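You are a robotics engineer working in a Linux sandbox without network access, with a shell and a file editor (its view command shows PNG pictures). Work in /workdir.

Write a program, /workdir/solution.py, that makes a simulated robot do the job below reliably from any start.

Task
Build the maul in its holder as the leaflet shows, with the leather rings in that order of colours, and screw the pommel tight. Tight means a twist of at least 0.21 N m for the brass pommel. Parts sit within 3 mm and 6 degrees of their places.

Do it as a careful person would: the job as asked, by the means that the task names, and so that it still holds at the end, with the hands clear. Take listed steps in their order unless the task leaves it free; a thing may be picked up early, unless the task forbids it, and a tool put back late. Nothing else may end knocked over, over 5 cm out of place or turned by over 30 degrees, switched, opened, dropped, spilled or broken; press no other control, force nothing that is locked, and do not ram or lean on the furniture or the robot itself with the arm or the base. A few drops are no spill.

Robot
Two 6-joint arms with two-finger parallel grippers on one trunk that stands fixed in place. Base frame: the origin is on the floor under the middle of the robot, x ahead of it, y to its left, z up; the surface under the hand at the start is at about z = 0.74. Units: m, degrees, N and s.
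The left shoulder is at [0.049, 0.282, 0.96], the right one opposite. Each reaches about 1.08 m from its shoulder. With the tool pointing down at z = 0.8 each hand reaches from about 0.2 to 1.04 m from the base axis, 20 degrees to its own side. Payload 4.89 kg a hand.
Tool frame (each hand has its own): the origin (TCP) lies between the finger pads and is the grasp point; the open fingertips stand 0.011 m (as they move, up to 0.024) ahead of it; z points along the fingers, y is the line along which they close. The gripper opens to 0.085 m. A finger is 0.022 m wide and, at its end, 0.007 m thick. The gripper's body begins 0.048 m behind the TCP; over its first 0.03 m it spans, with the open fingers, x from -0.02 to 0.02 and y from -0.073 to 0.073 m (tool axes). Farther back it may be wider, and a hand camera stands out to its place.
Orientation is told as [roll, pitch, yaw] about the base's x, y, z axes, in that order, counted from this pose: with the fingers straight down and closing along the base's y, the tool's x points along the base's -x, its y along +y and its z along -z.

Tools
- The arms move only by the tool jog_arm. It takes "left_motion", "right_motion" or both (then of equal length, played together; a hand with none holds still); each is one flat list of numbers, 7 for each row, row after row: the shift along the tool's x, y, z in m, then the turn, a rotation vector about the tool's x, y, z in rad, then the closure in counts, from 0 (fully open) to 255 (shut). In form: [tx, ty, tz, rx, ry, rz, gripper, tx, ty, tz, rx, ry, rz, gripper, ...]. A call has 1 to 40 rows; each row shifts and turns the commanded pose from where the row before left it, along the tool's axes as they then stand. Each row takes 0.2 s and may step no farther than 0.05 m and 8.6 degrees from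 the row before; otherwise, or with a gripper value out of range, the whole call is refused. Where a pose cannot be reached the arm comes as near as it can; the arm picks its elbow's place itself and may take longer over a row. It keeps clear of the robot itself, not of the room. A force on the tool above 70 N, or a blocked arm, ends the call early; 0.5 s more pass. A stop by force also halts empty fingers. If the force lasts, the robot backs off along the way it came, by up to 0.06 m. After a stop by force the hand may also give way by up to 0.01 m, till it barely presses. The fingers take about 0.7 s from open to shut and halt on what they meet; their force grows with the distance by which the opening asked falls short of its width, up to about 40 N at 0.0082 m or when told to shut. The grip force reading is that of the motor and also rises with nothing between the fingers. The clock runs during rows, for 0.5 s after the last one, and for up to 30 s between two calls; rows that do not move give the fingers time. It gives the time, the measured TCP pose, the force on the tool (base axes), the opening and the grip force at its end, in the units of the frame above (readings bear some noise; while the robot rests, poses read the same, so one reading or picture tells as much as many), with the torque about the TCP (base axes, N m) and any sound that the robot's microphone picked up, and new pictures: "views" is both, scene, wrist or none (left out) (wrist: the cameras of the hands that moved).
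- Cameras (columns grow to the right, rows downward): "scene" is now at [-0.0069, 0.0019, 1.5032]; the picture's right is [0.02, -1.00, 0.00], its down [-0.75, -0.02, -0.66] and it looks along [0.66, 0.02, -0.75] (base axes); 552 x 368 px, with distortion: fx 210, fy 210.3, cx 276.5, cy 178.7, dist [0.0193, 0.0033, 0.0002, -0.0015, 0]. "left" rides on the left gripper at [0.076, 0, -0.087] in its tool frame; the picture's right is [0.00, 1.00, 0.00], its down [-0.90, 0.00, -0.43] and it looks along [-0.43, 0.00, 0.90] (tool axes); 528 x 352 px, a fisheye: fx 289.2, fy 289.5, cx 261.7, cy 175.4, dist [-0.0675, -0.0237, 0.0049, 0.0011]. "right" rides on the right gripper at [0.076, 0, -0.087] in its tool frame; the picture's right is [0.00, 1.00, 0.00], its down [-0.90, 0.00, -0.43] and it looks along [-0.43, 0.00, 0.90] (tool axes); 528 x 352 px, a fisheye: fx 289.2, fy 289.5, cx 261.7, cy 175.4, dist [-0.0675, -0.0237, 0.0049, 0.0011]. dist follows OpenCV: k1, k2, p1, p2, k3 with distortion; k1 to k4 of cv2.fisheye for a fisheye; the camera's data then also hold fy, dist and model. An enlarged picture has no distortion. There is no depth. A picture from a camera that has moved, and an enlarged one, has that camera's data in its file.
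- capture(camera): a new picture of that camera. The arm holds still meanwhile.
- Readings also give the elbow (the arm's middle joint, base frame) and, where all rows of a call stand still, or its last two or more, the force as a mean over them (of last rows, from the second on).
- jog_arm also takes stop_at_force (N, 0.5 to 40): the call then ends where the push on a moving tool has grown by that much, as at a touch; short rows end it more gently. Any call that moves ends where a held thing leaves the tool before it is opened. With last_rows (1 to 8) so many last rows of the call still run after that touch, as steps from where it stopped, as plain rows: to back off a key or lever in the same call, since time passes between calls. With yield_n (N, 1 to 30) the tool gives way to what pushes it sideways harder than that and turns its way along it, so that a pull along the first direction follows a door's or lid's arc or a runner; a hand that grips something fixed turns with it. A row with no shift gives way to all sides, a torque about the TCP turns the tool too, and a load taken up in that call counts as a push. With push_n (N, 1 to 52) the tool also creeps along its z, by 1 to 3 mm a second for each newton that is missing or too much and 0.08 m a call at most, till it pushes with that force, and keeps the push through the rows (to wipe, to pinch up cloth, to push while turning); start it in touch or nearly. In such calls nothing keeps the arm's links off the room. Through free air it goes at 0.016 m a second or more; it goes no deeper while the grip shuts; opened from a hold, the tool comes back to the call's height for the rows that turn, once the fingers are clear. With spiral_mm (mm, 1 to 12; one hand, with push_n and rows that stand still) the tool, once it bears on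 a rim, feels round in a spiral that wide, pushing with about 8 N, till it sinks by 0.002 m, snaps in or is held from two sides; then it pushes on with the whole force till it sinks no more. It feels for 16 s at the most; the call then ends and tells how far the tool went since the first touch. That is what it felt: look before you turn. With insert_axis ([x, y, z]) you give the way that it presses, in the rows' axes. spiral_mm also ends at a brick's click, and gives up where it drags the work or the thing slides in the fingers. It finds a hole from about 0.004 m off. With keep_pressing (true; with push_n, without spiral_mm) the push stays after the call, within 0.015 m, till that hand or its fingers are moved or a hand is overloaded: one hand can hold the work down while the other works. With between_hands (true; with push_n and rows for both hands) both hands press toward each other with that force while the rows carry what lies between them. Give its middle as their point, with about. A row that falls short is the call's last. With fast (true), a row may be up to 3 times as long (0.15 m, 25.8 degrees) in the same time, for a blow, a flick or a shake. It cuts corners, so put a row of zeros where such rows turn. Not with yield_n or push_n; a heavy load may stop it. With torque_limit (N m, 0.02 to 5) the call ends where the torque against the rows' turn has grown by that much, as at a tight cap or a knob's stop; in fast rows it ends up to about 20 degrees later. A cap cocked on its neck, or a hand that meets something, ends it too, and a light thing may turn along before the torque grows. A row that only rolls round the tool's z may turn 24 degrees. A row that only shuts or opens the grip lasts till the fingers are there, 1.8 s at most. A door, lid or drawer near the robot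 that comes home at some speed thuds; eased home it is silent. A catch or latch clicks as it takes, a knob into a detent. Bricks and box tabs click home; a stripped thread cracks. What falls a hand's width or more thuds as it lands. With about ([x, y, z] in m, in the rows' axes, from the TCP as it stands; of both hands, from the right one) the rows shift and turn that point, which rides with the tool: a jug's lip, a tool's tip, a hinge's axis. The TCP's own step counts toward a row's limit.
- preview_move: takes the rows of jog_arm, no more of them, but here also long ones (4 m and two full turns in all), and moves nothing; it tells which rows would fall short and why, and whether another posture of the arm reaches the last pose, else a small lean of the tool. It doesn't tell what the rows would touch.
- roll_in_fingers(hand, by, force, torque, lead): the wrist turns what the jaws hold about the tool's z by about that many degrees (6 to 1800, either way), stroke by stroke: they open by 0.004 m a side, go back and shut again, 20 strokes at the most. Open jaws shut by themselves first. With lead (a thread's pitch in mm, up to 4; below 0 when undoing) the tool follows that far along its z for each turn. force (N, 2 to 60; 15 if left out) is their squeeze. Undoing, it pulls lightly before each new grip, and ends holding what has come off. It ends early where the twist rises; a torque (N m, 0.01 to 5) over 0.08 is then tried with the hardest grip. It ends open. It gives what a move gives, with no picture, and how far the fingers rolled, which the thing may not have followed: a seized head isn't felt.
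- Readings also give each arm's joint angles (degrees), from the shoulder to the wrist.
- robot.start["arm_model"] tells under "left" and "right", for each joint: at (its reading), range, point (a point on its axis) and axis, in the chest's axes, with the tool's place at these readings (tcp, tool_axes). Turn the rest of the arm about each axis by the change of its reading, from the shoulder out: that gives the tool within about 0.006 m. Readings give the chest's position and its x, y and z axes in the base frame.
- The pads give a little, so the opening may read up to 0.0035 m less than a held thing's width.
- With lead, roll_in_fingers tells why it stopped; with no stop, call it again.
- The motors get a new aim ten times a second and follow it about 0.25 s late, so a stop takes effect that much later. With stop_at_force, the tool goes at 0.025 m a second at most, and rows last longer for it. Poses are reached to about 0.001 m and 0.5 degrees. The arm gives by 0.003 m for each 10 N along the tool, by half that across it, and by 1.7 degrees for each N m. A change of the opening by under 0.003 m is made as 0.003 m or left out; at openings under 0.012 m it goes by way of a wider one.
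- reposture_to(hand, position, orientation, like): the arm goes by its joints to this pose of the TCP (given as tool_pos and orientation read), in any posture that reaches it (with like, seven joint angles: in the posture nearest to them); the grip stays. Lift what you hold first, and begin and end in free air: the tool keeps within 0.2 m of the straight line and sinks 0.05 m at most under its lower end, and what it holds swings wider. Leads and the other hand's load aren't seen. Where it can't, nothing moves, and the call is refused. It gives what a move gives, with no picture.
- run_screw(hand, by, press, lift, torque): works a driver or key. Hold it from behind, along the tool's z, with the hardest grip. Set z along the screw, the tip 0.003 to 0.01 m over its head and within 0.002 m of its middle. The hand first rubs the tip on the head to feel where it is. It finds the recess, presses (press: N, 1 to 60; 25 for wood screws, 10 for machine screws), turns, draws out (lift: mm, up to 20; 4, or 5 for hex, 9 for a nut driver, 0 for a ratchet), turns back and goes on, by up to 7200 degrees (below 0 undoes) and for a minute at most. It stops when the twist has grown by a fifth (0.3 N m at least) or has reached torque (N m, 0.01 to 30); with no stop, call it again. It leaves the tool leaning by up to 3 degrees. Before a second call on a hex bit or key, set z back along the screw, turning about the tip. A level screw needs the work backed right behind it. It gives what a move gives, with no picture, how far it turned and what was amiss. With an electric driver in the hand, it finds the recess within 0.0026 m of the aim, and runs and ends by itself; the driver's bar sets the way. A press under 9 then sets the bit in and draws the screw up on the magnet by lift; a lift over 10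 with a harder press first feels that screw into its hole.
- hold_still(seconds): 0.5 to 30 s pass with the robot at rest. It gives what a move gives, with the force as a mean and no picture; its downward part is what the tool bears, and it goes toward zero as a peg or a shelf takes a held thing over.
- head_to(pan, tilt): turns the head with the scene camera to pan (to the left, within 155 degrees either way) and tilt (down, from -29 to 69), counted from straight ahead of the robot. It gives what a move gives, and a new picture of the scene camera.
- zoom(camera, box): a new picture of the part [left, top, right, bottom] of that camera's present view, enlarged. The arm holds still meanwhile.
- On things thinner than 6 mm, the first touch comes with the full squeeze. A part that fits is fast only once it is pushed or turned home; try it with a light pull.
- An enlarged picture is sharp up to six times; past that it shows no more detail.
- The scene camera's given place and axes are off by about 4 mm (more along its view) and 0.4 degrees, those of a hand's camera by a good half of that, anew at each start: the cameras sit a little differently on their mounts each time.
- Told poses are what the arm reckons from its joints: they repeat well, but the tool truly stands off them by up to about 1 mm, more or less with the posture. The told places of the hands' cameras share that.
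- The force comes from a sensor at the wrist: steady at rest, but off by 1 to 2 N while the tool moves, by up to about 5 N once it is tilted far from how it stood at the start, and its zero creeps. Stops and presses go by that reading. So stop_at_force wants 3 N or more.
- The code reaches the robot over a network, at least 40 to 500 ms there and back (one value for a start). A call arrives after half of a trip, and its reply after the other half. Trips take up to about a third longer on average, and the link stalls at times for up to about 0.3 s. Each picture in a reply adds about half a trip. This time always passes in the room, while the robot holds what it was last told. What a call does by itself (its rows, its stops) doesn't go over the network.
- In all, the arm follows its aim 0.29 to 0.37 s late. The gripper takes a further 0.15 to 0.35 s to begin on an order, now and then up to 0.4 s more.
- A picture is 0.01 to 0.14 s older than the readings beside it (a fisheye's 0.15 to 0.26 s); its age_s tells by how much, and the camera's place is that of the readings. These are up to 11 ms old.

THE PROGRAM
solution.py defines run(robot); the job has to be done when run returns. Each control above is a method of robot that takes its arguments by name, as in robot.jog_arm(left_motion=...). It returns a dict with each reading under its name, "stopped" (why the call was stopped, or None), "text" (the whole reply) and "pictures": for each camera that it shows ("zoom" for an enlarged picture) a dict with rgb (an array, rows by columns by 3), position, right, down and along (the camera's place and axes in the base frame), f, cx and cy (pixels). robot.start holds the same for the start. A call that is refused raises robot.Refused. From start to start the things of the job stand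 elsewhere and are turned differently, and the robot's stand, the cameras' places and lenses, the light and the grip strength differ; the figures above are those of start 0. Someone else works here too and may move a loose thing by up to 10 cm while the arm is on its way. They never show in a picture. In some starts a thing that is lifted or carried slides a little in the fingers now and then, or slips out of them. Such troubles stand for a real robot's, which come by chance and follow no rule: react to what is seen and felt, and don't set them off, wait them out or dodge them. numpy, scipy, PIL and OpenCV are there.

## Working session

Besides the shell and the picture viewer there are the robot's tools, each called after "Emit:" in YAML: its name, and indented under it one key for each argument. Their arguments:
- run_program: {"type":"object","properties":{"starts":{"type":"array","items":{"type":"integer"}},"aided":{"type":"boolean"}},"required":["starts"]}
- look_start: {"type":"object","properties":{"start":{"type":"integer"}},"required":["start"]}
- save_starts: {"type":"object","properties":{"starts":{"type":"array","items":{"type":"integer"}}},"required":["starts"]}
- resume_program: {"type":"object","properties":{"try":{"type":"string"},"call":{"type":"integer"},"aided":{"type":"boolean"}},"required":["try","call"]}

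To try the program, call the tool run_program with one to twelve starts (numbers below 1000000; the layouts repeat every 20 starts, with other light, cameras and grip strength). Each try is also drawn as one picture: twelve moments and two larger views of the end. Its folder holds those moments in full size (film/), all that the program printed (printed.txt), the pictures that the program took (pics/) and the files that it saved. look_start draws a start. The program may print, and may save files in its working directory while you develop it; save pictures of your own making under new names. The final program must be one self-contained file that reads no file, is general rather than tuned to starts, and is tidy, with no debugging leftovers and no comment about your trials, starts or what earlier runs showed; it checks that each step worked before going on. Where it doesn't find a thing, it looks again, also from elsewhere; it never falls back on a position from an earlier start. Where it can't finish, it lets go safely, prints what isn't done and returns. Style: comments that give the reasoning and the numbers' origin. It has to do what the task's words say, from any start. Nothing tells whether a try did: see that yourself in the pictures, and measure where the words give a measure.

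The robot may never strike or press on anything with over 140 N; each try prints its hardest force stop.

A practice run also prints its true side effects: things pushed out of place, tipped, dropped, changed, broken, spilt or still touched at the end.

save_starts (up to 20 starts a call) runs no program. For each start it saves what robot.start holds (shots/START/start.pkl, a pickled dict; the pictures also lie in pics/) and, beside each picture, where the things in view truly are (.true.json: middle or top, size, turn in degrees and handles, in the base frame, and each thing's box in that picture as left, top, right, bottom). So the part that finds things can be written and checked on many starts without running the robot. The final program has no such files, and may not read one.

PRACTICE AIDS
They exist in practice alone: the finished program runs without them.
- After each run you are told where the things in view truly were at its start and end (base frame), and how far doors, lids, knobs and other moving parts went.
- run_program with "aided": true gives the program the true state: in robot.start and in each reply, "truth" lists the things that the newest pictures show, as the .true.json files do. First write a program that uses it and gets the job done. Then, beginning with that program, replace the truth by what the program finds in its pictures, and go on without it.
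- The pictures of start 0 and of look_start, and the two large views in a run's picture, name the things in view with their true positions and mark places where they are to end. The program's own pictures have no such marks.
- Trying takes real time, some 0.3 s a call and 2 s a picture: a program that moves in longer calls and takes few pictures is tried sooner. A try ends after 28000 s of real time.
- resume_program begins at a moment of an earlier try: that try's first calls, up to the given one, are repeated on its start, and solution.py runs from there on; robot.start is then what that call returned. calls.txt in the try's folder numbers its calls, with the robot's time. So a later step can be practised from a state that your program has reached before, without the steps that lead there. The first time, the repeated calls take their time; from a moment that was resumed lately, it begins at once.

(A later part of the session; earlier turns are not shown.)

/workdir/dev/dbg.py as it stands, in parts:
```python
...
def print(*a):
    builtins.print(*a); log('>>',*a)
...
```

View /workdir/pics/end_063.png

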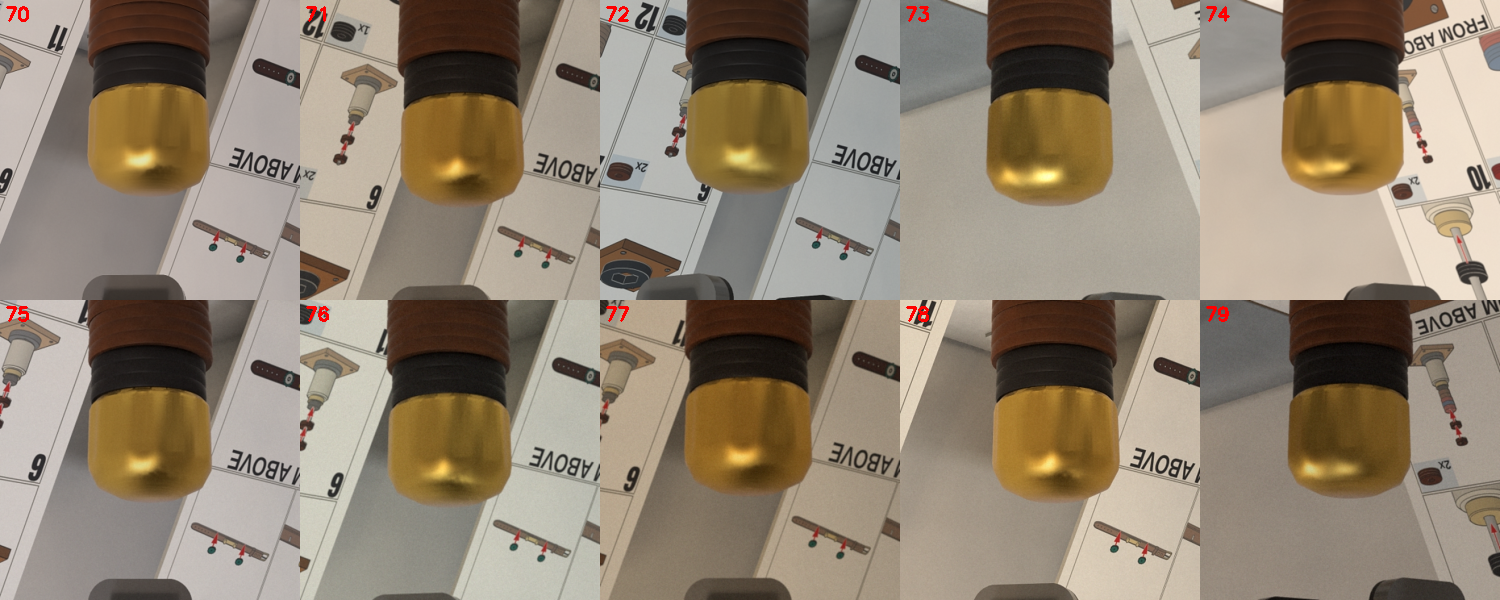

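View /workdir/pics/pommel_074.png

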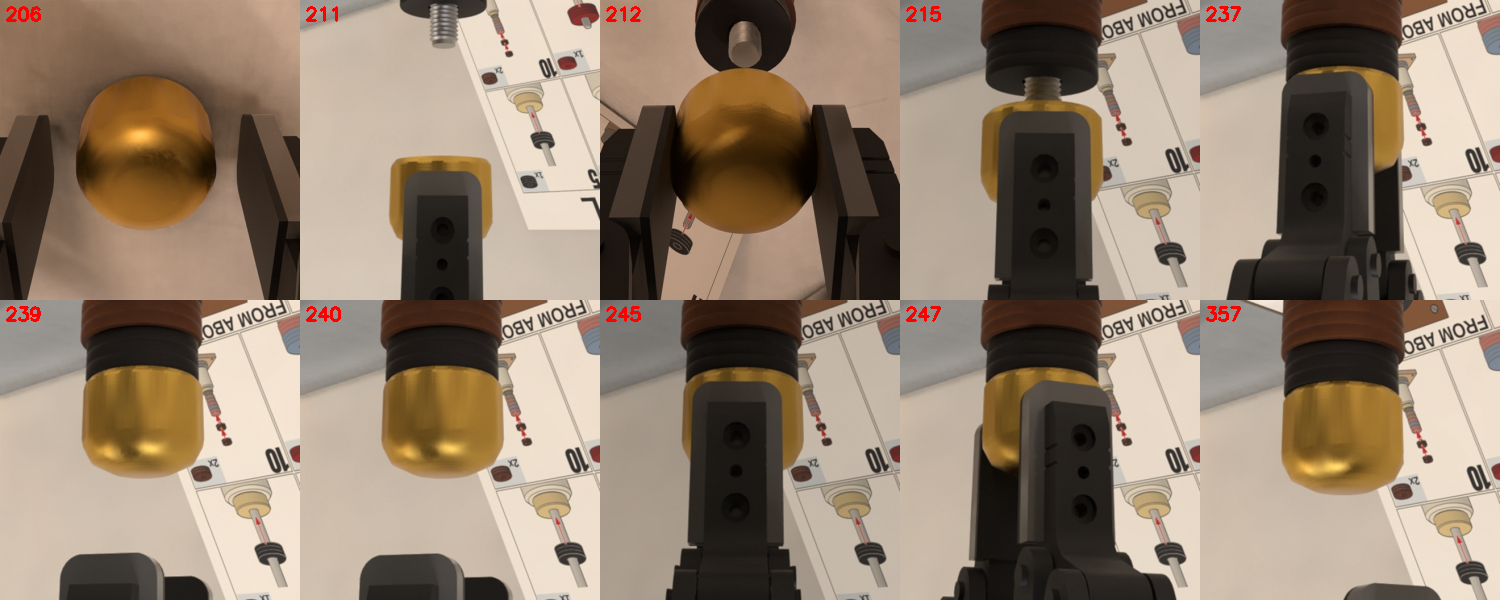

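View /workdir/runs/063_start71/film.png

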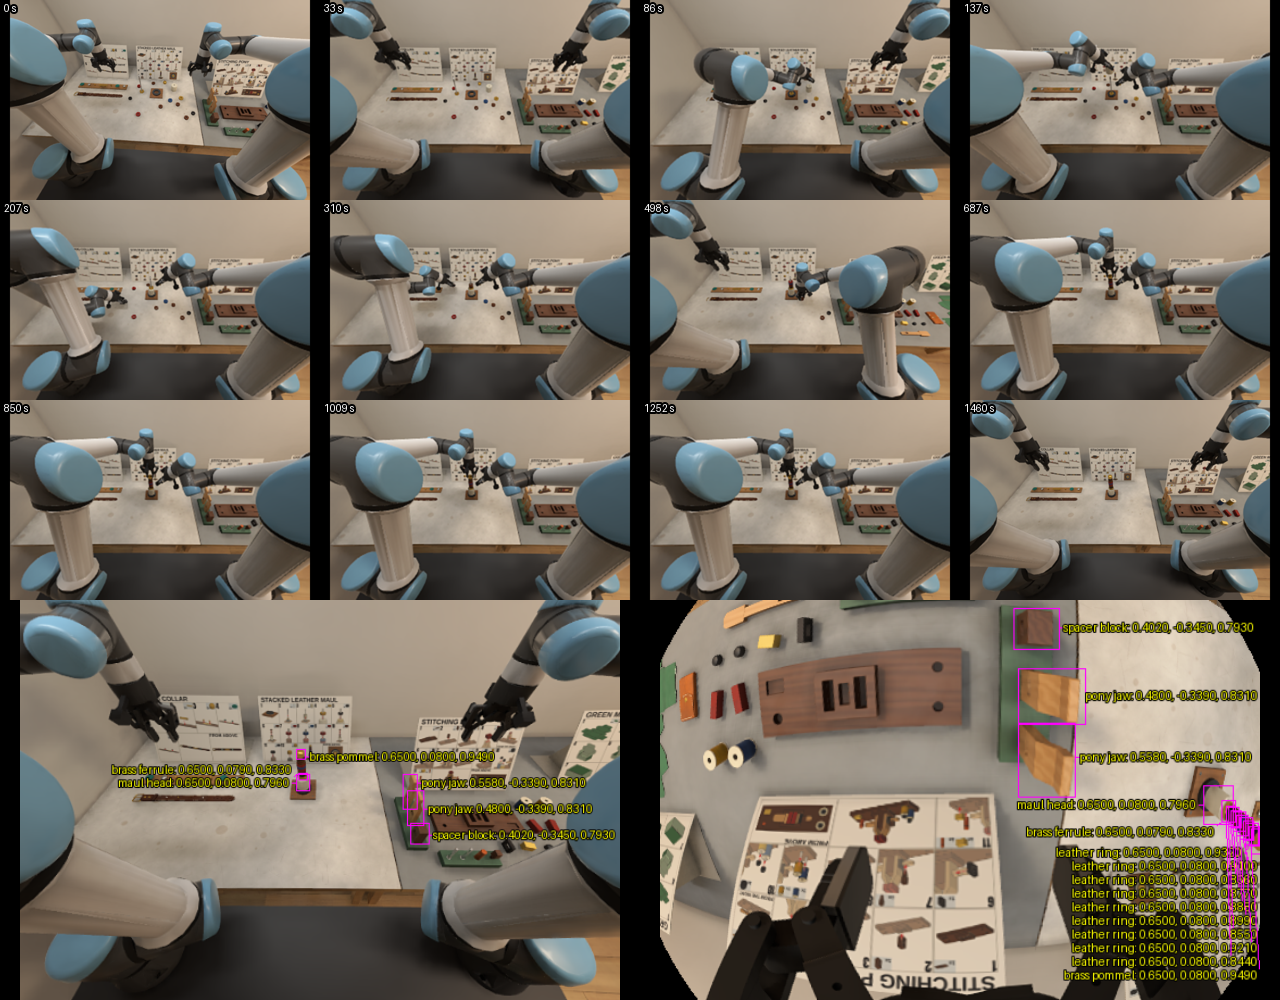

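Emit:
run_program:
  starts: [80,81,82,83,84,85,86,87,88,89]

```text
start 80: the program ran to its end; ended at 1101 s after 426 calls; force stops 0; side effects: none; picture: runs/064_start80/film.png
truly, at the start (base frame, m): core rod middle [0.671, 0.141, 0.84], turned -3.0 degrees; maul head middle [0.557, 0.194, 0.771], turned -12.0 degrees; brass ferrule middle [0.684, -0.113, 0.746], turned 171.0 degrees; leather ring middle [0.607, -0.087, 0.745], turned -33.0 degrees; leather ring middle [0.525, -0.035, 0.745], turned -28.0 degrees; leather ring middle [0.587, -0.174, 0.745], turned -97.0 degrees; leather ring middle [0.64, 0.242, 0.745], turned 89.0 degrees; leather ring middle [0.75, -0.012, 0.745], turned -103.0 degrees; leather ring middle [0.465, 0.081, 0.745], turned -145.0 degrees; leather ring middle [0.739, -0.236, 0.745], turned -126.0 degrees; leather ring middle [0.659, -0.257, 0.745], turned 123.0 degrees; leather ring middle [0.488, 0.218, 0.745], turned 24.0 degrees; brass pommel middle [0.648, -0.189, 0.752], turned 16.0 degrees; pony jaw middle [0.558, -0.389, 0.831], turned -90.0 degrees; silver concho middle [0.705, 0.332, 0.762], turned 90.0 degrees; pony jaw middle [0.48, -0.389, 0.831], turned -90.0 degrees
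truly, at the end (base frame, m): core rod middle [0.65, 0.03, 0.852], turned -29.0 degrees; maul head middle [0.65, 0.031, 0.796], turned -15.0 degrees; brass ferrule middle [0.65, 0.031, 0.833], turned 165.0 degrees; leather ring middle [0.65, 0.03, 0.932], turned -30.0 degrees; leather ring middle [0.65, 0.031, 0.855], turned -30.0 degrees; leather ring middle [0.65, 0.031, 0.91], turned -91.0 degrees; leather ring middle [0.65, 0.031, 0.877], turned 90.0 degrees; leather ring middle [0.65, 0.031, 0.888], turned -16.0 degrees; leather ring middle [0.65, 0.031, 0.899], turned -142.0 degrees; leather ring middle [0.65, 0.031, 0.866], turned -30.0 degrees; leather ring middle [0.65, 0.031, 0.921], turned 125.0 degrees; leather ring middle [0.65, 0.031, 0.844], turned 15.0 degrees; brass pommel middle [0.543, 0.112, 0.756], turned 57.0 degrees; pony jaw middle [0.558, -0.389, 0.831], turned -90.0 degrees; pony jaw middle [0.48, -0.389, 0.831], turned -90.0 degrees; spacer block middle [0.402, -0.395, 0.793], turned -90.0 degrees
Step 8, blue ring: the right arm fell short: stopped in row 12 (right hand): the held thing left the tool; the commanded pose is now the measured one.
Step 13, pommel: the pommel would not go on the rod.
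Step 13, pommel: the pommel would not go on the rod.
Step 13, pommel: the pommel would not go on the rod.
Step 13, pommel: the pommel would not go on the rod.
Step 13, pommel: the pommel would not go on the rod.
Step 13, pommel: the left arm fell short: stopped in row 9 (left hand): the held thing left the tool; the commanded pose is now the measured one.
Step 13, pommel: no pommel was found within reach.
Step 13, pommel: the left arm fell short: stopped in row 13 (left hand): the held thing left the tool; the commanded pose is now the measured one.
Not finished: the pommel could not be fitted. Still to do: pommel.

start 81: the program ran to its end; ended at 812 s after 304 calls; force stops 0; side effects: none; picture: runs/064_start81/film.png
truly, at the start (base frame, m): core rod middle [0.414, 0.009, 0.84], turned 80.0 degrees; maul head middle [0.743, 0.034, 0.771], turned -123.0 degrees; brass ferrule middle [0.532, 0.152, 0.746], turned 37.0 degrees; leather ring middle [0.686, -0.124, 0.745], turned -115.0 degrees; leather ring middle [0.56, -0.093, 0.745], turned 101.0 degrees; leather ring middle [0.574, 0.275, 0.745], turned -178.0 degrees; leather ring middle [0.715, 0.359, 0.745], turned -32.0 degrees; leather ring middle [0.564, 0.01, 0.745], turned 112.0 degrees; leather ring middle [0.433, 0.197, 0.745], turned 143.0 degrees; leather ring middle [0.491, -0.096, 0.745], turned -158.0 degrees; leather ring middle [0.66, 0.288, 0.745], turned 100.0 degrees; leather ring middle [0.766, 0.29, 0.745], turned -102.0 degrees; brass pommel middle [0.625, -0.016, 0.752], turned 1.0 degrees; pony jaw middle [0.558, -0.289, 0.831], turned -90.0 degrees; pony jaw middle [0.48, -0.289, 0.831], turned -90.0 degrees; jaw rack middle [0.48, -0.295, 0.752],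 turned -90.0 degrees
truly, at the end (base frame, m): core rod middle [0.65, 0.13, 0.852], turned 88.0 degrees; maul head middle [0.65, 0.13, 0.796], turned -164.0 degrees; brass ferrule middle [0.65, 0.13, 0.833], turned 18.0 degrees; leather ring middle [0.65, 0.13, 0.932], turned 180.0 degrees; leather ring middle [0.65, 0.13, 0.91], turned 48.0 degrees; leather ring middle [0.65, 0.13, 0.866], turned 149.0 degrees; leather ring middle [0.65, 0.13, 0.899], turned -79.0 degrees; leather ring middle [0.65, 0.13, 0.888], turned 70.0 degrees; leather ring middle [0.65, 0.13, 0.877], turned 107.0 degrees; leather ring middle [0.65, 0.13, 0.921], turned 144.0 degrees; leather ring middle [0.65, 0.13, 0.855], turned 73.0 degrees; leather ring middle [0.65, 0.13, 0.844], turned -139.0 degrees; brass pommel middle [0.65, 0.13, 0.949], turned -86.0 degrees; pony jaw middle [0.558, -0.289, 0.831], turned -90.0 degrees; pony jaw middle [0.48, -0.289, 0.831], turned -90.0 degrees; spacer block middle [0.402, -0.295, 0.793], turned -90.0 degrees
The pommel bears a twist of 0.25 N m at rest.
The maul is built and its pommel is tight.

start 82: the program ran to its end; ended at 921 s after 316 calls; force stops 0; side effects: none; picture: runs/064_start82/film.png
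truly, at the start (base frame, m): core rod middle [0.719, 0.164, 0.84], turned 60.0 degrees; maul head middle [0.459, 0.054, 0.771], turned -146.0 degrees; brass ferrule middle [0.364, -0.186, 0.746], turned 61.0 degrees; leather ring middle [0.604, 0.19, 0.745], turned 5.0 degrees; leather ring middle [0.429, 0.179, 0.745], turned -170.0 degrees; leather ring middle [0.637, -0.043, 0.745], turned 136.0 degrees; leather ring middle [0.72, 0.043, 0.745], turned -124.0 degrees; leather ring middle [0.449, -0.133, 0.745], turned 155.0 degrees; leather ring middle [0.561, 0.295, 0.745], turned -96.0 degrees; leather ring middle [0.564, -0.078, 0.745], turned 22.0 degrees; leather ring middle [0.55, -0.138, 0.745], turned -119.0 degrees; leather ring middle [0.557, -0.016, 0.745], turned 77.0 degrees; brass pommel middle [0.552, 0.198, 0.752], turned -86.0 degrees; pony jaw middle [0.508, -0.339, 0.831], turned -90.0 degrees; pony jaw middle [0.43, -0.339, 0.831], turned -90.0 degrees; silver concho middle [0.655, 0.382, 0.762], turned 90.0 degrees
truly, at the end (base frame, m): core rod middle [0.6, 0.08, 0.852], turned 28.0 degrees; maul head middle [0.6, 0.08, 0.796], turned -157.0 degrees; brass ferrule middle [0.6, 0.08, 0.833], turned 106.0 degrees; leather ring middle [0.6, 0.08, 0.932], turned -43.0 degrees; leather ring middle [0.6, 0.08, 0.855], turned 163.0 degrees; leather ring middle [0.6, 0.08, 0.921], turned 49.0 degrees; leather ring middle [0.6, 0.08, 0.899], turned 144.0 degrees; leather ring middle [0.6, 0.08, 0.888], turned 140.0 degrees; leather ring middle [0.6, 0.08, 0.877], turned -130.0 degrees; leather ring middle [0.6, 0.08, 0.866], turned -7.0 degrees; leather ring middle [0.6, 0.08, 0.91], turned -172.0 degrees; leather ring middle [0.6, 0.08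, 0.844], turned -50.0 degrees; brass pommel middle [0.6, 0.08, 0.949], turned -173.0 degrees; pony jaw middle [0.508, -0.339, 0.831], turned -90.0 degrees; pony jaw middle [0.43, -0.339, 0.831], turned -90.0 degrees; spacer block middle [0.352, -0.345, 0.793], turned -90.0 degrees
Step 8, blue ring: the left arm fell short: stopped in row 3 (left hand): the held thing left the tool; the commanded pose is now the measured one.
Step 9, red ring: the red ring is no longer where it was seen.
The pommel bears a twist of 0.25 N m at rest.
The maul is built and its pommel is tight.

start 83: the program ran to its end; ended at 841 s after 325 calls; force stops 0; side effects: none; picture: runs/064_start83/film.png
truly, at the start (base frame, m): core rod middle [0.354, -0.226, 0.84], turned -106.0 degrees; maul head middle [0.656, -0.097, 0.771], turned 32.0 degrees; brass ferrule middle [0.751, -0.223, 0.746], turned -53.0 degrees; leather ring middle [0.679, -0.264, 0.745], turned -54.0 degrees; leather ring middle [0.721, 0.029, 0.745], turned 180.0 degrees; leather ring middle [0.656, 0.173, 0.745], turned -170.0 degrees; leather ring middle [0.468, 0.029, 0.745], turned -6.0 degrees; leather ring middle [0.566, -0.181, 0.745], turned 165.0 degrees; leather ring middle [0.42, 0.165, 0.745], turned -7.0 degrees; leather ring middle [0.477, -0.074, 0.745], turned 49.0 degrees; leather ring middle [0.482, 0.167, 0.745], turned -139.0 degrees; leather ring middle [0.691, 0.108, 0.745], turned 45.0 degrees; brass pommel middle [0.737, -0.083, 0.752], turned 153.0 degrees; pony jaw middle [0.508, -0.389, 0.831], turned -90.0 degrees; pony jaw middle [0.43, -0.389, 0.831], turned -90.0 degrees; stitching pony leaflet middle [0.699, -0.645, 0.873], turned -90.0 degrees
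truly, at the end (base frame, m): core rod middle [0.6, 0.03, 0.852], turned -92.0 degrees; maul head middle [0.6, 0.03, 0.796], turned 81.0 degrees; brass ferrule middle [0.6, 0.03, 0.833], turned 51.0 degrees; leather ring middle [0.6, 0.03, 0.932], turned -164.0 degrees; leather ring middle [0.6, 0.03, 0.921], turned 108.0 degrees; leather ring middle [0.6, 0.03, 0.855], turned 160.0 degrees; leather ring middle [0.6, 0.03, 0.899], turned -64.0 degrees; leather ring middle [0.6, 0.03, 0.888], turned -141.0 degrees; leather ring middle [0.6, 0.03, 0.877], turned -68.0 degrees; leather ring middle [0.6, 0.03, 0.91], turned -15.0 degrees; leather ring middle [0.6, 0.03, 0.866], turned -178.0 degrees; leather ring middle [0.6, 0.03, 0.844], turned 66.0 degrees; brass pommel middle [0.6, 0.03, 0.949], turned 64.0 degrees; pony jaw middle [0.508, -0.389, 0.831], turned -90.0 degrees; pony jaw middle [0.43, -0.389, 0.831], turned -90.0 degrees; spacer block middle [0.352, -0.395, 0.793], turned -90.0 degrees
The pommel bears a twist of 0.26 N m at rest.
The maul is built and its pommel is tight.

start 84: the program ran to its end; ended at 869 s after 309 calls; force stops 0; side effects: none; picture: runs/064_start84/film.png
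truly, at the start (base frame, m): core rod middle [0.701, -0.248, 0.84], turned -75.0 degrees; maul head middle [0.77, 0.163, 0.771], turned -153.0 degrees; brass ferrule middle [0.455, -0.072, 0.746], turned 101.0 degrees; leather ring middle [0.437, 0.004, 0.745], turned 54.0 degrees; leather ring middle [0.671, 0.162, 0.745], turned 155.0 degrees; leather ring middle [0.657, 0.091, 0.745], turned 124.0 degrees; leather ring middle [0.587, 0.09, 0.745], turned 96.0 degrees; leather ring middle [0.611, -0.223, 0.745], turned -113.0 degrees; leather ring middle [0.569, -0.017, 0.745], turned -8.0 degrees; leather ring middle [0.418, 0.075, 0.745], turned 15.0 degrees; leather ring middle [0.576, -0.121, 0.745], turned 47.0 degrees; leather ring middle [0.526, 0.128, 0.745], turned 12.0 degrees; brass pommel middle [0.689, -0.163, 0.752], turned -76.0 degrees; pony jaw middle [0.558, -0.439, 0.831], turned -90.0 degrees; pony jaw middle [0.48, -0.439, 0.831], turned -90.0 degrees; jaw rack middle [0.48, -0.445, 0.752], turned -90.0 degrees
truly, at the end (base frame, m): core rod middle [0.65, -0.02, 0.852], turned -92.0 degrees; maul head middle [0.65, -0.02, 0.796], turned -177.0 degrees; brass ferrule middle [0.65, -0.02, 0.833], turned 100.0 degrees; leather ring middle [0.65, -0.02, 0.932], turned -29.0 degrees; leather ring middle [0.65, -0.02, 0.855], turned 119.0 degrees; leather ring middle [0.65, -0.02, 0.921], turned 78.0 degrees; leather ring middle [0.65, -0.02, 0.877], turned 46.0 degrees; leather ring middle [0.65, -0.02, 0.888], turned -80.0 degrees; leather ring middle [0.65, -0.02, 0.899], turned -26.0 degrees; leather ring middle [0.65, -0.02, 0.866], turned -13.0 degrees; leather ring middle [0.65, -0.02, 0.91], turned -21.0 degrees; leather ring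 middle [0.65, -0.02, 0.844], turned -16.0 degrees; brass pommel middle [0.65, -0.02, 0.949], turned 177.0 degrees; pony jaw middle [0.48, -0.439, 0.831], turned -90.0 degrees; pony jaw middle [0.558, -0.439, 0.831], turned -90.0 degrees; spacer block middle [0.402, -0.445, 0.793], turned -90.0 degrees
The pommel bears a twist of 0.26 N m at rest.
The maul is built and its pommel is tight.

start 85: the program ran to its end; ended at 994 s after 360 calls; force stops 0; side effects: none; picture: runs/064_start85/film.png
truly, at the start (base frame, m): core rod middle [0.457, -0.082, 0.84], turned -151.0 degrees; maul head middle [0.365, 0.201, 0.771], turned 30.0 degrees; brass ferrule middle [0.721, -0.164, 0.746], turned -128.0 degrees; leather ring middle [0.722, 0.037, 0.745], turned -18.0 degrees; leather ring middle [0.694, 0.103, 0.745], turned 121.0 degrees; leather ring middle [0.439, 0.012, 0.745], turned 11.0 degrees; leather ring middle [0.582, 0.273, 0.745], turned 13.0 degrees; leather ring middle [0.721, -0.247, 0.745], turned -119.0 degrees; leather ring middle [0.616, 0.146, 0.745], turned 160.0 degrees; leather ring middle [0.491, -0.161, 0.745], turned -69.0 degrees; leather ring middle [0.626, -0.216, 0.745], turned 61.0 degrees; leather ring middle [0.554, -0.113, 0.745], turned -15.0 degrees; brass pommel middle [0.494, 0.004, 0.752], turned 11.0 degrees; silver concho middle [0.655, 0.332, 0.762], turned 90.0 degrees; leather rosette middle [0.655, 0.394, 0.759], turned -90.0 degrees; dome stud middle [0.655, 0.45, 0.762], turned 90.0 degrees
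truly, at the end (base frame, m): core rod middle [0.6, 0.03, 0.852], turned -152.0 degrees; maul head middle [0.6, 0.03, 0.796], turned 62.0 degrees; brass ferrule middle [0.6, 0.03, 0.833], turned -58.0 degrees; leather ring middle [0.6, 0.03, 0.932], turned -91.0 degrees; leather ring middle [0.6, 0.03, 0.91], turned 3.0 degrees; leather ring middle [0.6, 0.03, 0.855], turned -29.0 degrees; leather ring middle [0.599, 0.03, 0.877], turned -40.0 degrees; leather ring middle [0.6, 0.03, 0.888], turned 138.0 degrees; leather ring middle [0.6, 0.03, 0.899], turned 109.0 degrees; leather ring middle [0.6, 0.029, 0.866], turned -25.0 degrees; leather ring middle [0.6, 0.03, 0.921], turned -20.0 degrees; leather ring middle [0.6, 0.03, 0.844], turned -48.0 degrees; brass pommel middle [0.6, 0.03, 0.949], turned -77.0 degrees; pony jaw middle [0.508, -0.389, 0.831], turned -90.0 degrees; pony jaw middle [0.43, -0.389, 0.831], turned -90.0 degrees; spacer block middle [0.352, -0.395, 0.793], turned -90.0 degrees
Step 8, blue ring: the blue ring is no longer where it was seen.
The pommel bears a twist of 0.26 N m at rest.
The maul is built and its pommel is tight.

start 86: the program ran to its end; ended at 1004 s after 330 calls; force stops 0; side effects: none; picture: runs/064_start86/film.png
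truly, at the start (base frame, m): core rod middle [0.71, -0.041, 0.84], turned 43.0 degrees; maul head middle [0.448, 0.078, 0.771], turned -137.0 degrees; brass ferrule middle [0.496, -0.021, 0.746], turned -123.0 degrees; leather ring middle [0.467, -0.098, 0.745], turned -142.0 degrees; leather ring middle [0.57, 0.192, 0.745], turned 46.0 degrees; leather ring middle [0.442, -0.199, 0.745], turned -84.0 degrees; leather ring middle [0.632, 0.251, 0.745], turned 78.0 degrees; leather ring middle [0.735, -0.248, 0.745], turned -27.0 degrees; leather ring middle [0.695, 0.11, 0.745], turned 172.0 degrees; leather ring middle [0.605, -0.115, 0.745], turned 132.0 degrees; leather ring middle [0.507, -0.236, 0.745], turned -112.0 degrees; leather ring middle [0.47, 0.234, 0.745], turned 37.0 degrees; brass pommel middle [0.696, -0.12, 0.752], turned -46.0 degrees; silver concho middle [0.655, 0.332, 0.762], turned 90.0 degrees; pony jaw middle [0.508, -0.389, 0.831], turned -90.0 degrees; leather rosette middle [0.655, 0.394, 0.759], turned -90.0 degrees
truly, at the end (base frame, m): core rod middle [0.6, 0.03, 0.852], turned 28.0 degrees; maul head middle [0.6, 0.03, 0.796], turned -164.0 degrees; brass ferrule middle [0.6, 0.03, 0.833], turned -118.0 degrees; leather ring middle [0.6, 0.03, 0.932], turned 145.0 degrees; leather ring middle [0.6, 0.03, 0.855], turned 17.0 degrees; leather ring middle [0.6, 0.03, 0.866], turned -68.0 degrees; leather ring middle [0.6, 0.03, 0.877], turned -10.0 degrees; leather ring middle [0.6, 0.03, 0.888], turned -108.0 degrees; leather ring middle [0.6, 0.03, 0.899], turned 98.0 degrees; leather ring middle [0.6, 0.03, 0.91], turned 78.0 degrees; leather ring middle [0.6, 0.03, 0.921], turned -160.0 degrees; leather ring middle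 [0.6, 0.03, 0.844], turned -6.0 degrees; brass pommel middle [0.6, 0.03, 0.949], turned -134.0 degrees; pony jaw middle [0.508, -0.389, 0.831], turned -90.0 degrees; pony jaw middle [0.43, -0.389, 0.831], turned -90.0 degrees; spacer block middle [0.352, -0.395, 0.793], turned -90.0 degrees
The pommel bears a twist of 0.25 N m at rest.
The maul is built and its pommel is tight.

start 87: the program ran to its end; ended at 1232 s after 399 calls; force stops 0; side effects: none; picture: runs/064_start87/film.png
truly, at the start (base frame, m): core rod middle [0.685, -0.199, 0.84], turned 62.0 degrees; maul head middle [0.678, 0.096, 0.771], turned -78.0 degrees; brass ferrule middle [0.753, -0.098, 0.746], turned 3.0 degrees; leather ring middle [0.489, -0.312, 0.745], turned 61.0 degrees; leather ring middle [0.765, 0.056, 0.745], turned 89.0 degrees; leather ring middle [0.424, -0.135, 0.745], turned -69.0 degrees; leather ring middle [0.571, 0.03, 0.745], turned 178.0 degrees; leather ring middle [0.563, -0.366, 0.745], turned -159.0 degrees; leather ring middle [0.579, -0.174, 0.745], turned -97.0 degrees; leather ring middle [0.531, -0.105, 0.745], turned 69.0 degrees; leather ring middle [0.742, -0.265, 0.745], turned 144.0 degrees; leather ring middle [0.59, 0.103, 0.745], turned -149.0 degrees; brass pommel middle [0.502, -0.181, 0.752], turned 113.0 degrees; pony jaw middle [0.558, -0.489, 0.831], turned -90.0 degrees; pony jaw middle [0.48, -0.489, 0.831], turned -90.0 degrees; jaw rack middle [0.48, -0.495, 0.752], turned -90.0 degrees
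truly, at the end (base frame, m): core rod middle [0.65, -0.07, 0.852], turned 88.0 degrees; maul head middle [0.65, -0.069, 0.796], turned -93.0 degrees; brass ferrule middle [0.65, -0.069, 0.833], turned 27.0 degrees; leather ring middle [0.65, -0.07, 0.844], turned 83.0 degrees; leather ring middle [0.649, -0.07, 0.866], turned 64.0 degrees; leather ring middle [0.65, -0.07, 0.855], turned -92.0 degrees; leather ring middle [0.65, -0.07, 0.899], turned -158.0 degrees; leather ring middle [0.65, -0.069, 0.888], turned -175.0 degrees; leather ring middle [0.65, -0.069, 0.877], turned -86.0 degrees; leather ring middle [0.65, -0.07, 0.91], turned 44.0 degrees; leather ring middle [0.65, -0.07, 0.921], turned -173.0 degrees; leather ring middle [0.65, -0.07, 0.932], turned 149.0 degrees; brass pommel middle [0.65, -0.07, 0.949], turned 41.0 degrees; pony jaw middle [0.48, -0.489, 0.831], turned -90.0 degrees; pony jaw middle [0.558, -0.489, 0.831], turned -90.0 degrees; spacer block middle [0.402, -0.495, 0.793], turned -90.0 degrees
Step 6, brown ring: the right arm fell short: stopped in row 4 (right hand): the held thing left the tool; the commanded pose is now the measured one.
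Step 7, red ring: the left arm fell short: stopped in row 10 (left hand): the held thing left the tool; the commanded pose is now the measured one.
The pommel bears a twist of 0.25 N m at rest.
The maul is built and its pommel is tight.

start 88: the program ran to its end; ended at 912 s after 318 calls; force stops 0; side effects: none; picture: runs/064_start88/film.png
truly, at the start (base frame, m): core rod middle [0.635, -0.305, 0.84], turned 157.0 degrees; maul head middle [0.714, 0.178, 0.771], turned 76.0 degrees; brass ferrule middle [0.443, -0.157, 0.746], turned 178.0 degrees; leather ring middle [0.714, -0.163, 0.745], turned -97.0 degrees; leather ring middle [0.6, 0.136, 0.745], turned 168.0 degrees; leather ring middle [0.559, -0.307, 0.745], turned -178.0 degrees; leather ring middle [0.598, 0.217, 0.745], turned -125.0 degrees; leather ring middle [0.61, -0.14, 0.745], turned -80.0 degrees; leather ring middle [0.457, -0.035, 0.745], turned -76.0 degrees; leather ring middle [0.714, -0.026, 0.745], turned -173.0 degrees; leather ring middle [0.703, -0.308, 0.745], turned 17.0 degrees; leather ring middle [0.465, 0.187, 0.745], turned 50.0 degrees; brass pommel middle [0.38, -0.098, 0.752], turned 145.0 degrees; pony jaw middle [0.508, -0.439, 0.831], turned -90.0 degrees; pony jaw middle [0.43, -0.439, 0.831], turned -90.0 degrees; silver concho middle [0.655, 0.282, 0.762], turned 90.0 degrees
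truly, at the end (base frame, m): core rod middle [0.6, -0.02, 0.852], turned 148.0 degrees; maul head middle [0.6, -0.02, 0.796], turned 47.0 degrees; brass ferrule middle [0.6, -0.02, 0.833], turned 160.0 degrees; leather ring middle [0.6, -0.02, 0.932], turned 177.0 degrees; leather ring middle [0.6, -0.02, 0.855], turned 131.0 degrees; leather ring middle [0.6, -0.02, 0.91], turned 141.0 degrees; leather ring middle [0.6, -0.02, 0.877], turned 168.0 degrees; leather ring middle [0.6, -0.019, 0.888], turned 117.0 degrees; leather ring middle [0.6, -0.019, 0.899], turned -140.0 degrees; leather ring middle [0.6, -0.02, 0.921], turned 126.0 degrees; leather ring middle [0.6, -0.019, 0.866], turned 77.0 degrees; leather ring middle [0.6, -0.019, 0.844], turned 5.0 degrees; brass pommel middle [0.6, -0.02, 0.949], turned 46.0 degrees; pony jaw middle [0.508, -0.439, 0.831], turned -90.0 degrees; pony jaw middle [0.43, -0.439, 0.831], turned -90.0 degrees; spacer block middle [0.352, -0.445, 0.793], turned -90.0 degrees
The pommel bears a twist of 0.25 N m at rest.
The maul is built and its pommel is tight.

start 89: the program ran to its end; ended at 889 s after 308 calls; force stops 0; side effects: none; picture: runs/064_start89/film.png
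truly, at the start (base frame, m): core rod middle [0.633, -0.146, 0.84], turned 51.0 degrees; maul head middle [0.552, 0.173, 0.771], turned 177.0 degrees; brass ferrule middle [0.557, -0.083, 0.746], turned 44.0 degrees; leather ring middle [0.469, -0.028, 0.745], turned -130.0 degrees; leather ring middle [0.497, 0.241, 0.745], turned -10.0 degrees; leather ring middle [0.507, -0.161, 0.745], turned -148.0 degrees; leather ring middle [0.337, 0.151, 0.745], turned 177.0 degrees; leather ring middle [0.427, 0.035, 0.745], turned -139.0 degrees; leather ring middle [0.665, 0.195, 0.745], turned 11.0 degrees; leather ring middle [0.679, 0.124, 0.745], turned 40.0 degrees; leather ring middle [0.45, 0.146, 0.745], turned -170.0 degrees; leather ring middle [0.377, 0.239, 0.745], turned 120.0 degrees; brass pommel middle [0.34, -0.096, 0.752], turned -72.0 degrees; pony jaw middle [0.508, -0.389, 0.831], turned -90.0 degrees; silver concho middle [0.655, 0.332, 0.762], turned 90.0 degrees; pony jaw middle [0.43, -0.389, 0.831], turned -90.0 degrees
truly, at the end (base frame, m): core rod middle [0.6, 0.03, 0.852], turned 28.0 degrees; maul head middle [0.6, 0.03, 0.796], turned 164.0 degrees; brass ferrule middle [0.6, 0.03, 0.833], turned -48.0 degrees; leather ring middle [0.6, 0.03, 0.932], turned 154.0 degrees; leather ring middle [0.6, 0.03, 0.855], turned -28.0 degrees; leather ring middle [0.6, 0.031, 0.921], turned 142.0 degrees; leather ring middle [0.6, 0.03, 0.899], turned 75.0 degrees; leather ring middle [0.6, 0.03, 0.888], turned 170.0 degrees; leather ring middle [0.6, 0.03, 0.877], turned -34.0 degrees; leather ring middle [0.6, 0.03, 0.91], turned 6.0 degrees; leather ring middle [0.6, 0.031, 0.866], turned 153.0 degrees; leather ring middle [0.6, 0.031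, 0.844], turned 155.0 degrees; brass pommel middle [0.6, 0.03, 0.949], turned -171.0 degrees; pony jaw middle [0.508, -0.389, 0.831], turned -90.0 degrees; pony jaw middle [0.43, -0.389, 0.831], turned -90.0 degrees; spacer block middle [0.352, -0.395, 0.793], turned -90.0 degrees
The pommel bears a twist of 0.26 N m at rest.
The maul is built and its pommel is tight.
```

```bash
cd /workdir && python3 - <<'E'
import glob,cv2,numpy as np,json
def tile(f,t,s=(220,220)):
    im=cv2.imread(f); k=min(s[0]/im.shape[1],s[1]/im.shape[0]); im=cv2.resize(im,None,fx=k,fy=k,interpolation=cv2.INTER_AREA)
    im=cv2.copyMakeBorder(im,0,max(0,s[1]-im.shape[0]),0,max(0,s[0]-im.shape[1]),0)[:s[1],:s[0]].copy(); cv2.putText(im,t,(5,20),0,0.6,(0,0,255),2); return im
fs=sorted(glob.glob('runs/064_start80/pics/*.png'))
print(len(fs),[f.split('/')[-1][:3] for f in fs])
fs=fs[58:58+35]
o=[tile(f,f.split('/')[-1][:3]) for f in fs]
cv2.imwrite('pics/pommel_080.png',np.vstack([np.hstack(o[k:k+7]) for k in range(0,35,7)]))
E
sed -n '170,260p' runs/064_start80/calls.txt | cut -c1-110 | awk '{printf "%s | ", $0}'
```

```text
169 ['000', '000', '000', '003', '006', '008', '012', '014', '015', '016', '017', '020', '022', '023', '024', '028', '031', '034', '037', '042', '043', '046', '049', '054', '055', '060', '061', '065', '068', '074', '075', '080', '083', '087', '088', '093', '095', '097', '102', '103', '107', '109', '112', '117', '118', '123', '125', '131', '132', '134', '135', '140', '142', '150', '151', '152', '155', '157', '162', '163', '167', '169', '172', '177', '178', '182', '185', '187', '193', '194', '197', '200', '203', '208', '209', '212', '216', '218', '223', '224', '230', '232', '238', '239', '242', '243', '246', '247', '250', '251', '260', '262', '266', '267', '268', '270', '272',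 '277', '278', '282', '283', '286', '287', '290', '291', '301', '303', '306', '307', '308', '310', '313', '318', '319', '322', '323', '326', '327', '330', '331', '340', '342', '345', '346', '347', '351', '353', '358', '359', '362', '363', '366', '367', '370', '371', '381', '383', '386', '387', '388', '391', '393', '398', '399', '402', '403', '406', '407', '410', '411', '419', '421', '424', '425', '426', '427', '428', '429', '431', '434', '437', '441', '444', '447', '450', '457', '459', '466', '469']
170 452.8 s jog_arm | 171 452.9 s zoom | 172 455.7 s jog_arm | 173 457.1 s jog_arm | 174 460.6 s jog_arm | 175 464.2 s jog_arm | 176 464.3 s zoom | 177 465.6 s zoom | 178 472.2 s jog_arm | 179 475.0 s jog_arm | 180 475.1 s zoom | 181 478.8 s jog_arm | 182 482.5 s jog_arm | 183 482.6 s zoom | 184 487.6 s jog_arm | 185 487.7 s zoom | 186 490.3 s jog_arm | 187 491.7 s jog_arm | 188 495.6 s jog_arm | 189 500.1 s jog_arm | 190 500.2 s zoom | 191 501.2 s zoom | 192 507.5 s jog_arm | 193 510.6 s jog_arm | 194 514.4 s jog_arm | 195 518.5 s jog_arm | 196 518.6 s zoom | 197 523.7 s jog_arm | 198 523.8 s zoom | 199 526.4 s jog_arm | 200 527.7 s jog_arm | 201 532.1 s jog_arm | 202 535.7 s jog_arm | 203 535.8 s zoom | 204 537.0 s zoom | 205 541.4 s jog_arm | 206 542.8 s jog_arm | 207 542.9 s zoom | 208 543.8 s zoom | 209 547.6 s jog_arm | 210 549.0 s jog_arm | 211 549.1 s zoom | 212 550.1 s zoom | 213 554.4 s jog_arm | 214 555.9 s jog_arm | 215 556.0 s zoom | 216 557.7 s zoom | 217 562.8 s jog_arm | 218 564.2 s jog_arm | 219 567.4 s jog_arm | 220 571.7 s jog_arm | 221 578.2 s jog_arm | 222 580.4 s jog_arm | 223 586.2 s jog_arm | 224 586.3 s zoom | 225 590.1 s jog_arm | 226 590.2 s zoom | 227 593.1 s jog_arm | 228 596.3 s jog_arm | 229 596.4 s zoom | 230 596.5 s zoom | 231 597.1 s zoom | 232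 607.3 s jog_arm | 233 607.4 s zoom | 234 612.4 s jog_arm | 235 612.5 s zoom | 236 614.5 s jog_arm | 237 615.9 s jog_arm | 238 620.2 s jog_arm | 239 623.8 s jog_arm | 240 623.9 s zoom | 241 625.0 s zoom | 242 629.6 s jog_arm | 243 631.0 s jog_arm | 244 631.1 s zoom | 245 632.6 s zoom | 246 637.0 s jog_arm | 247 638.4 s jog_arm | 248 638.5 s zoom | 249 640.8 s zoom | 250 645.9 s jog_arm | 251 647.2 s jog_arm | 252 647.3 s zoom | 253 648.8 s zoom | 254 653.0 s jog_arm | 255 654.4 s jog_arm | 256 657.6 s jog_arm | 257 660.9 s jog_arm | 258 667.5 s jog_arm | 259 669.7 s jog_arm | 260 676.4 s jog_arm | 
```

View /workdir/pics/pommel_080.png

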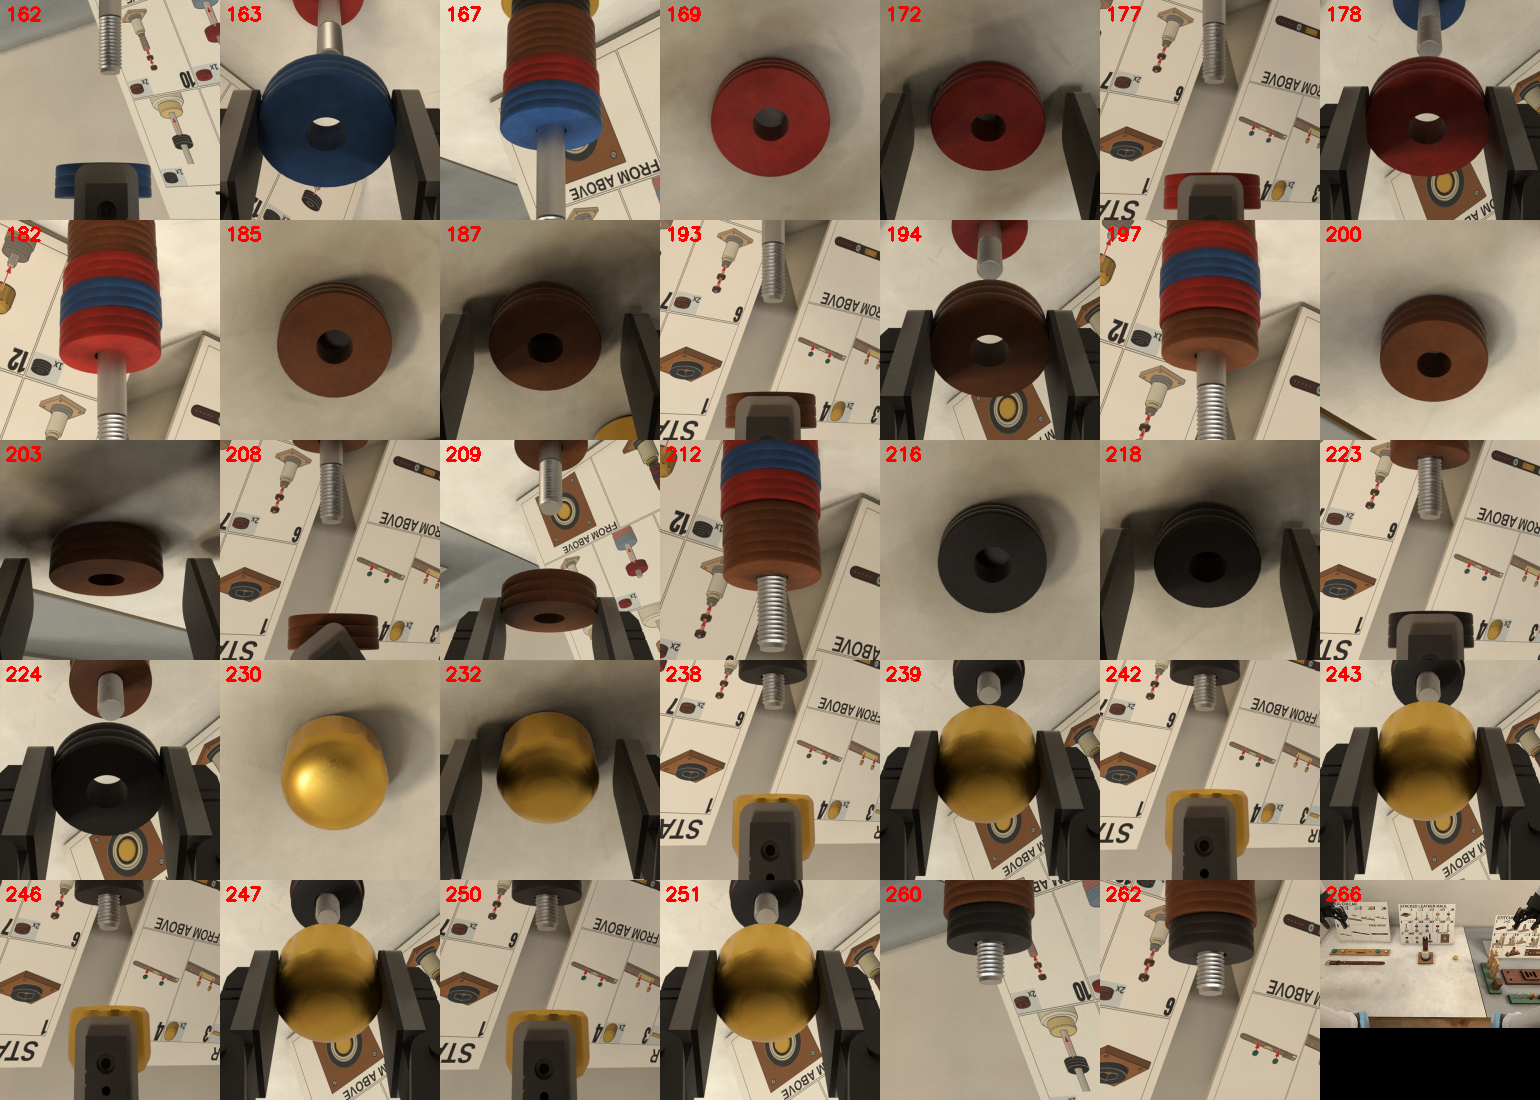

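```bash
cd /workdir && cat dev/refit.py; echo ------; cat dev/dbg.py | head -120; cat runs/064_start80/pics/238_zoom.json; echo; cat runs/064_start80/pics/003_zoom.json; head -22 runs/064_start80/calls.txt
```

```text
import sys,pickle,glob
sys.path.insert(0,'/workdir/dev')
src=''.join(open(f).read() for f in sorted(glob.glob('/workdir/src/[a-z]_*.py')))
exec(src)
np.set_printoptions(precision=2,suppress=True,linewidth=200)
def fits(run):
    f=open(glob.glob(f'/workdir/runs/{run}*')[0]+'/fits.pkl','rb')
    while True:
        try: n,name,v,sh,place,axes,shifts,turns,hidden,fit=pickle.load(f)
        except EOFError: return
        yield n,name,v,sh,place,axes,shifts,turns,hidden,fit
def mkview(v):
    view=View.__new__(View); view.__dict__.update(v); view.rgb=cv2.imdecode(v['rgb'],1)
    view.image=view.rgb.astype(np.float32)/np.float32(np.percentile(view.rgb,85)+10)
    return view
------
# ======== development only ========
import pickle, os, time, builtins, traceback
np.set_printoptions(precision=2, suppress=True, linewidth=200)
def log(*a):
    with open('log.txt','a') as f: builtins.print(*a,file=f)
def print(*a):
    builtins.print(*a); log('>>',*a)
_locate = locate; _N=[0]; _QUIET=[False]
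def _name(shape):
    for k,v in SHAPE.items():
        if v is shape: return k
    return 'pads' if shape.body is None else 'other'
def overlay(view, shape, fit, hidden, place=None, axes=None):
    im=np.ascontiguousarray(view.rgb[...,::-1]).copy()
    for p,a,col in ((place,axes,(255,0,255)),(fit.place,fit.axes,(0,255,0))):
        if p is None: continue
        pts,_=edge_points(view,shape,p,a,hidden)
        for u in view.project(p+pts@a.T)[::(4 if col[0] else 1)]: cv2.circle(im,tuple(int(round(x*8)) for x in u),7,col,-1,shift=3)
    return im
def locate(view, shape, place, axes, shifts, turns=(), hidden=()):
    fit=_locate(view, shape, place, axes, shifts, turns, hidden)
    if not _QUIET[0]:
        _N[0]+=1; n=_name(shape)
        log(f'   fit{_N[0]:03d} {n} sup {fit.support:.2f} at',fit.place*1000,'d',(fit.place-place)*1000,'rot',Rotation.from_matrix(fit.axes@axes.T).as_rotvec(degrees=True))
        cv2.imwrite(f'fit{_N[0]:03d}_{n}.jpg',overlay(view,shape,fit,hidden,place,axes),[cv2.IMWRITE_JPEG_QUALITY,85])
        v=dict(view.__dict__); v.pop('image'); v['rgb']=cv2.imencode('.png',v['rgb'])[1]
        with open('fits.pkl','ab') as f: pickle.dump((_N[0],n,v,{k:(v if k!='stem' or v is None else dict(v.__dict__)) for k,v in shape.__dict__.items()},place,axes,shifts,turns,list(hidden),dict(fit.__dict__)),f)
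    return fit
_sightings=sightings
def sightings(view,*a,**k):
    _QUIET[0]=True
    try: r=_sightings(view,*a,**k)
    finally: _QUIET[0]=False
    log('   seen',' '.join(f'{p.kind}({p.place[0]*1000:.0f},{p.place[1]*1000:.0f}){p.support:.2f}' for p in r))
    return r
_call=Link.call; _C=[0]
def _logged(self, tool, **kw):
    r=_call(self, tool, **kw); _C[0]+=1
    if tool not in('zoom','capture'):
        h='left' if 'left_motion' in kw or kw.get('hand')=='left' else 'right'
        extra={k:v for k,v in kw.items() if 'motion' not in k}
        known=('time_s','left','right','chest','head pan','truth')
        more=[l for l in r['text'].split('\n') if not l.startswith(known) and l!=r['stopped']]
        log(f"#{_C[0]} {r.get('time_s')} {tool[:4]} {h[0]}",np.array(r[h+'_tool_pos'])*1000,r[h+'_orientation'],'F',r.get(h+'_mean force',r[h+'_wrist_force']),'T',r[h+'_ft_torque'],'w',r[h+'_grip_width'],r[h+'_finger_force'],extra or '',(r['stopped'] or '').split('; the commanded')[0].replace('the force on the tool changed by as much as was asked','FORCE'),more or '')
    return r
Link.call=_logged
def _wrap(cls,name):
    f=getattr(cls,name)
    def g(self,*a,**k):
        log(f'-- {name}',*[getattr(x,'name',None) or getattr(x,'kind',None) or x for x in a if isinstance(x,(str,Arm,Part))])
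        return f(self,*a,**k)
    setattr(cls,name,g)
for _n in ('survey','find_holder','take','set_down','set_rod','thread','is_on_rod','run_down','tighten','retake_pommel'):
    if hasattr(Job,_n): _wrap(Job,_n)
_run=run
def run(robot):
    try: _run(robot)
    except Exception:
        log(traceback.format_exc()); raise
{"position": [0.4847, -0.1365, 1.0064], "right": [-0.7075, 0.7067, 0.0027], "down": [0.3393, 0.3363, 0.8786], "along": [0.62, 0.6225, -0.4776], "f": 1236.7, "cx": 267.4, "cy": -246.0, "age_s": 0.166}
{"position": [0.444, 0.4396, 1.2058], "right": [0.0007, 1.0, -0.0013], "down": [0.9023, -0.0, 0.4311], "along": [0.4311, -0.0015, -0.9023], "f": 762.4, "cx": 261.2, "cy": 64.9, "age_s": 0.199}1 2.6 s jog_arm
2 4.6 s jog_arm
3 4.7 s zoom
4 6.9 s jog_arm
5 7.0 s zoom
6 9.2 s jog_arm
7 9.3 s zoom
8 11.7 s jog_arm
9 13.8 s jog_arm
10 13.9 s zoom
11 16.3 s jog_arm
12 16.4 s zoom
13 18.1 s head_to
14 18.2 s zoom
15 19.2 s zoom
16 24.1 s jog_arm
17 24.1 s zoom
18 28.3 s jog_arm
19 28.4 s zoom
20 28.6 s zoom
21 31.3 s zoom
22 38.6 s jog_arm
```

Emit:
save_starts:
  starts: [80]

```text
shots/80: start.pkl, pics/000_scene.true.json, pics/000_right.true.json, pics/000_left.true.json
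```

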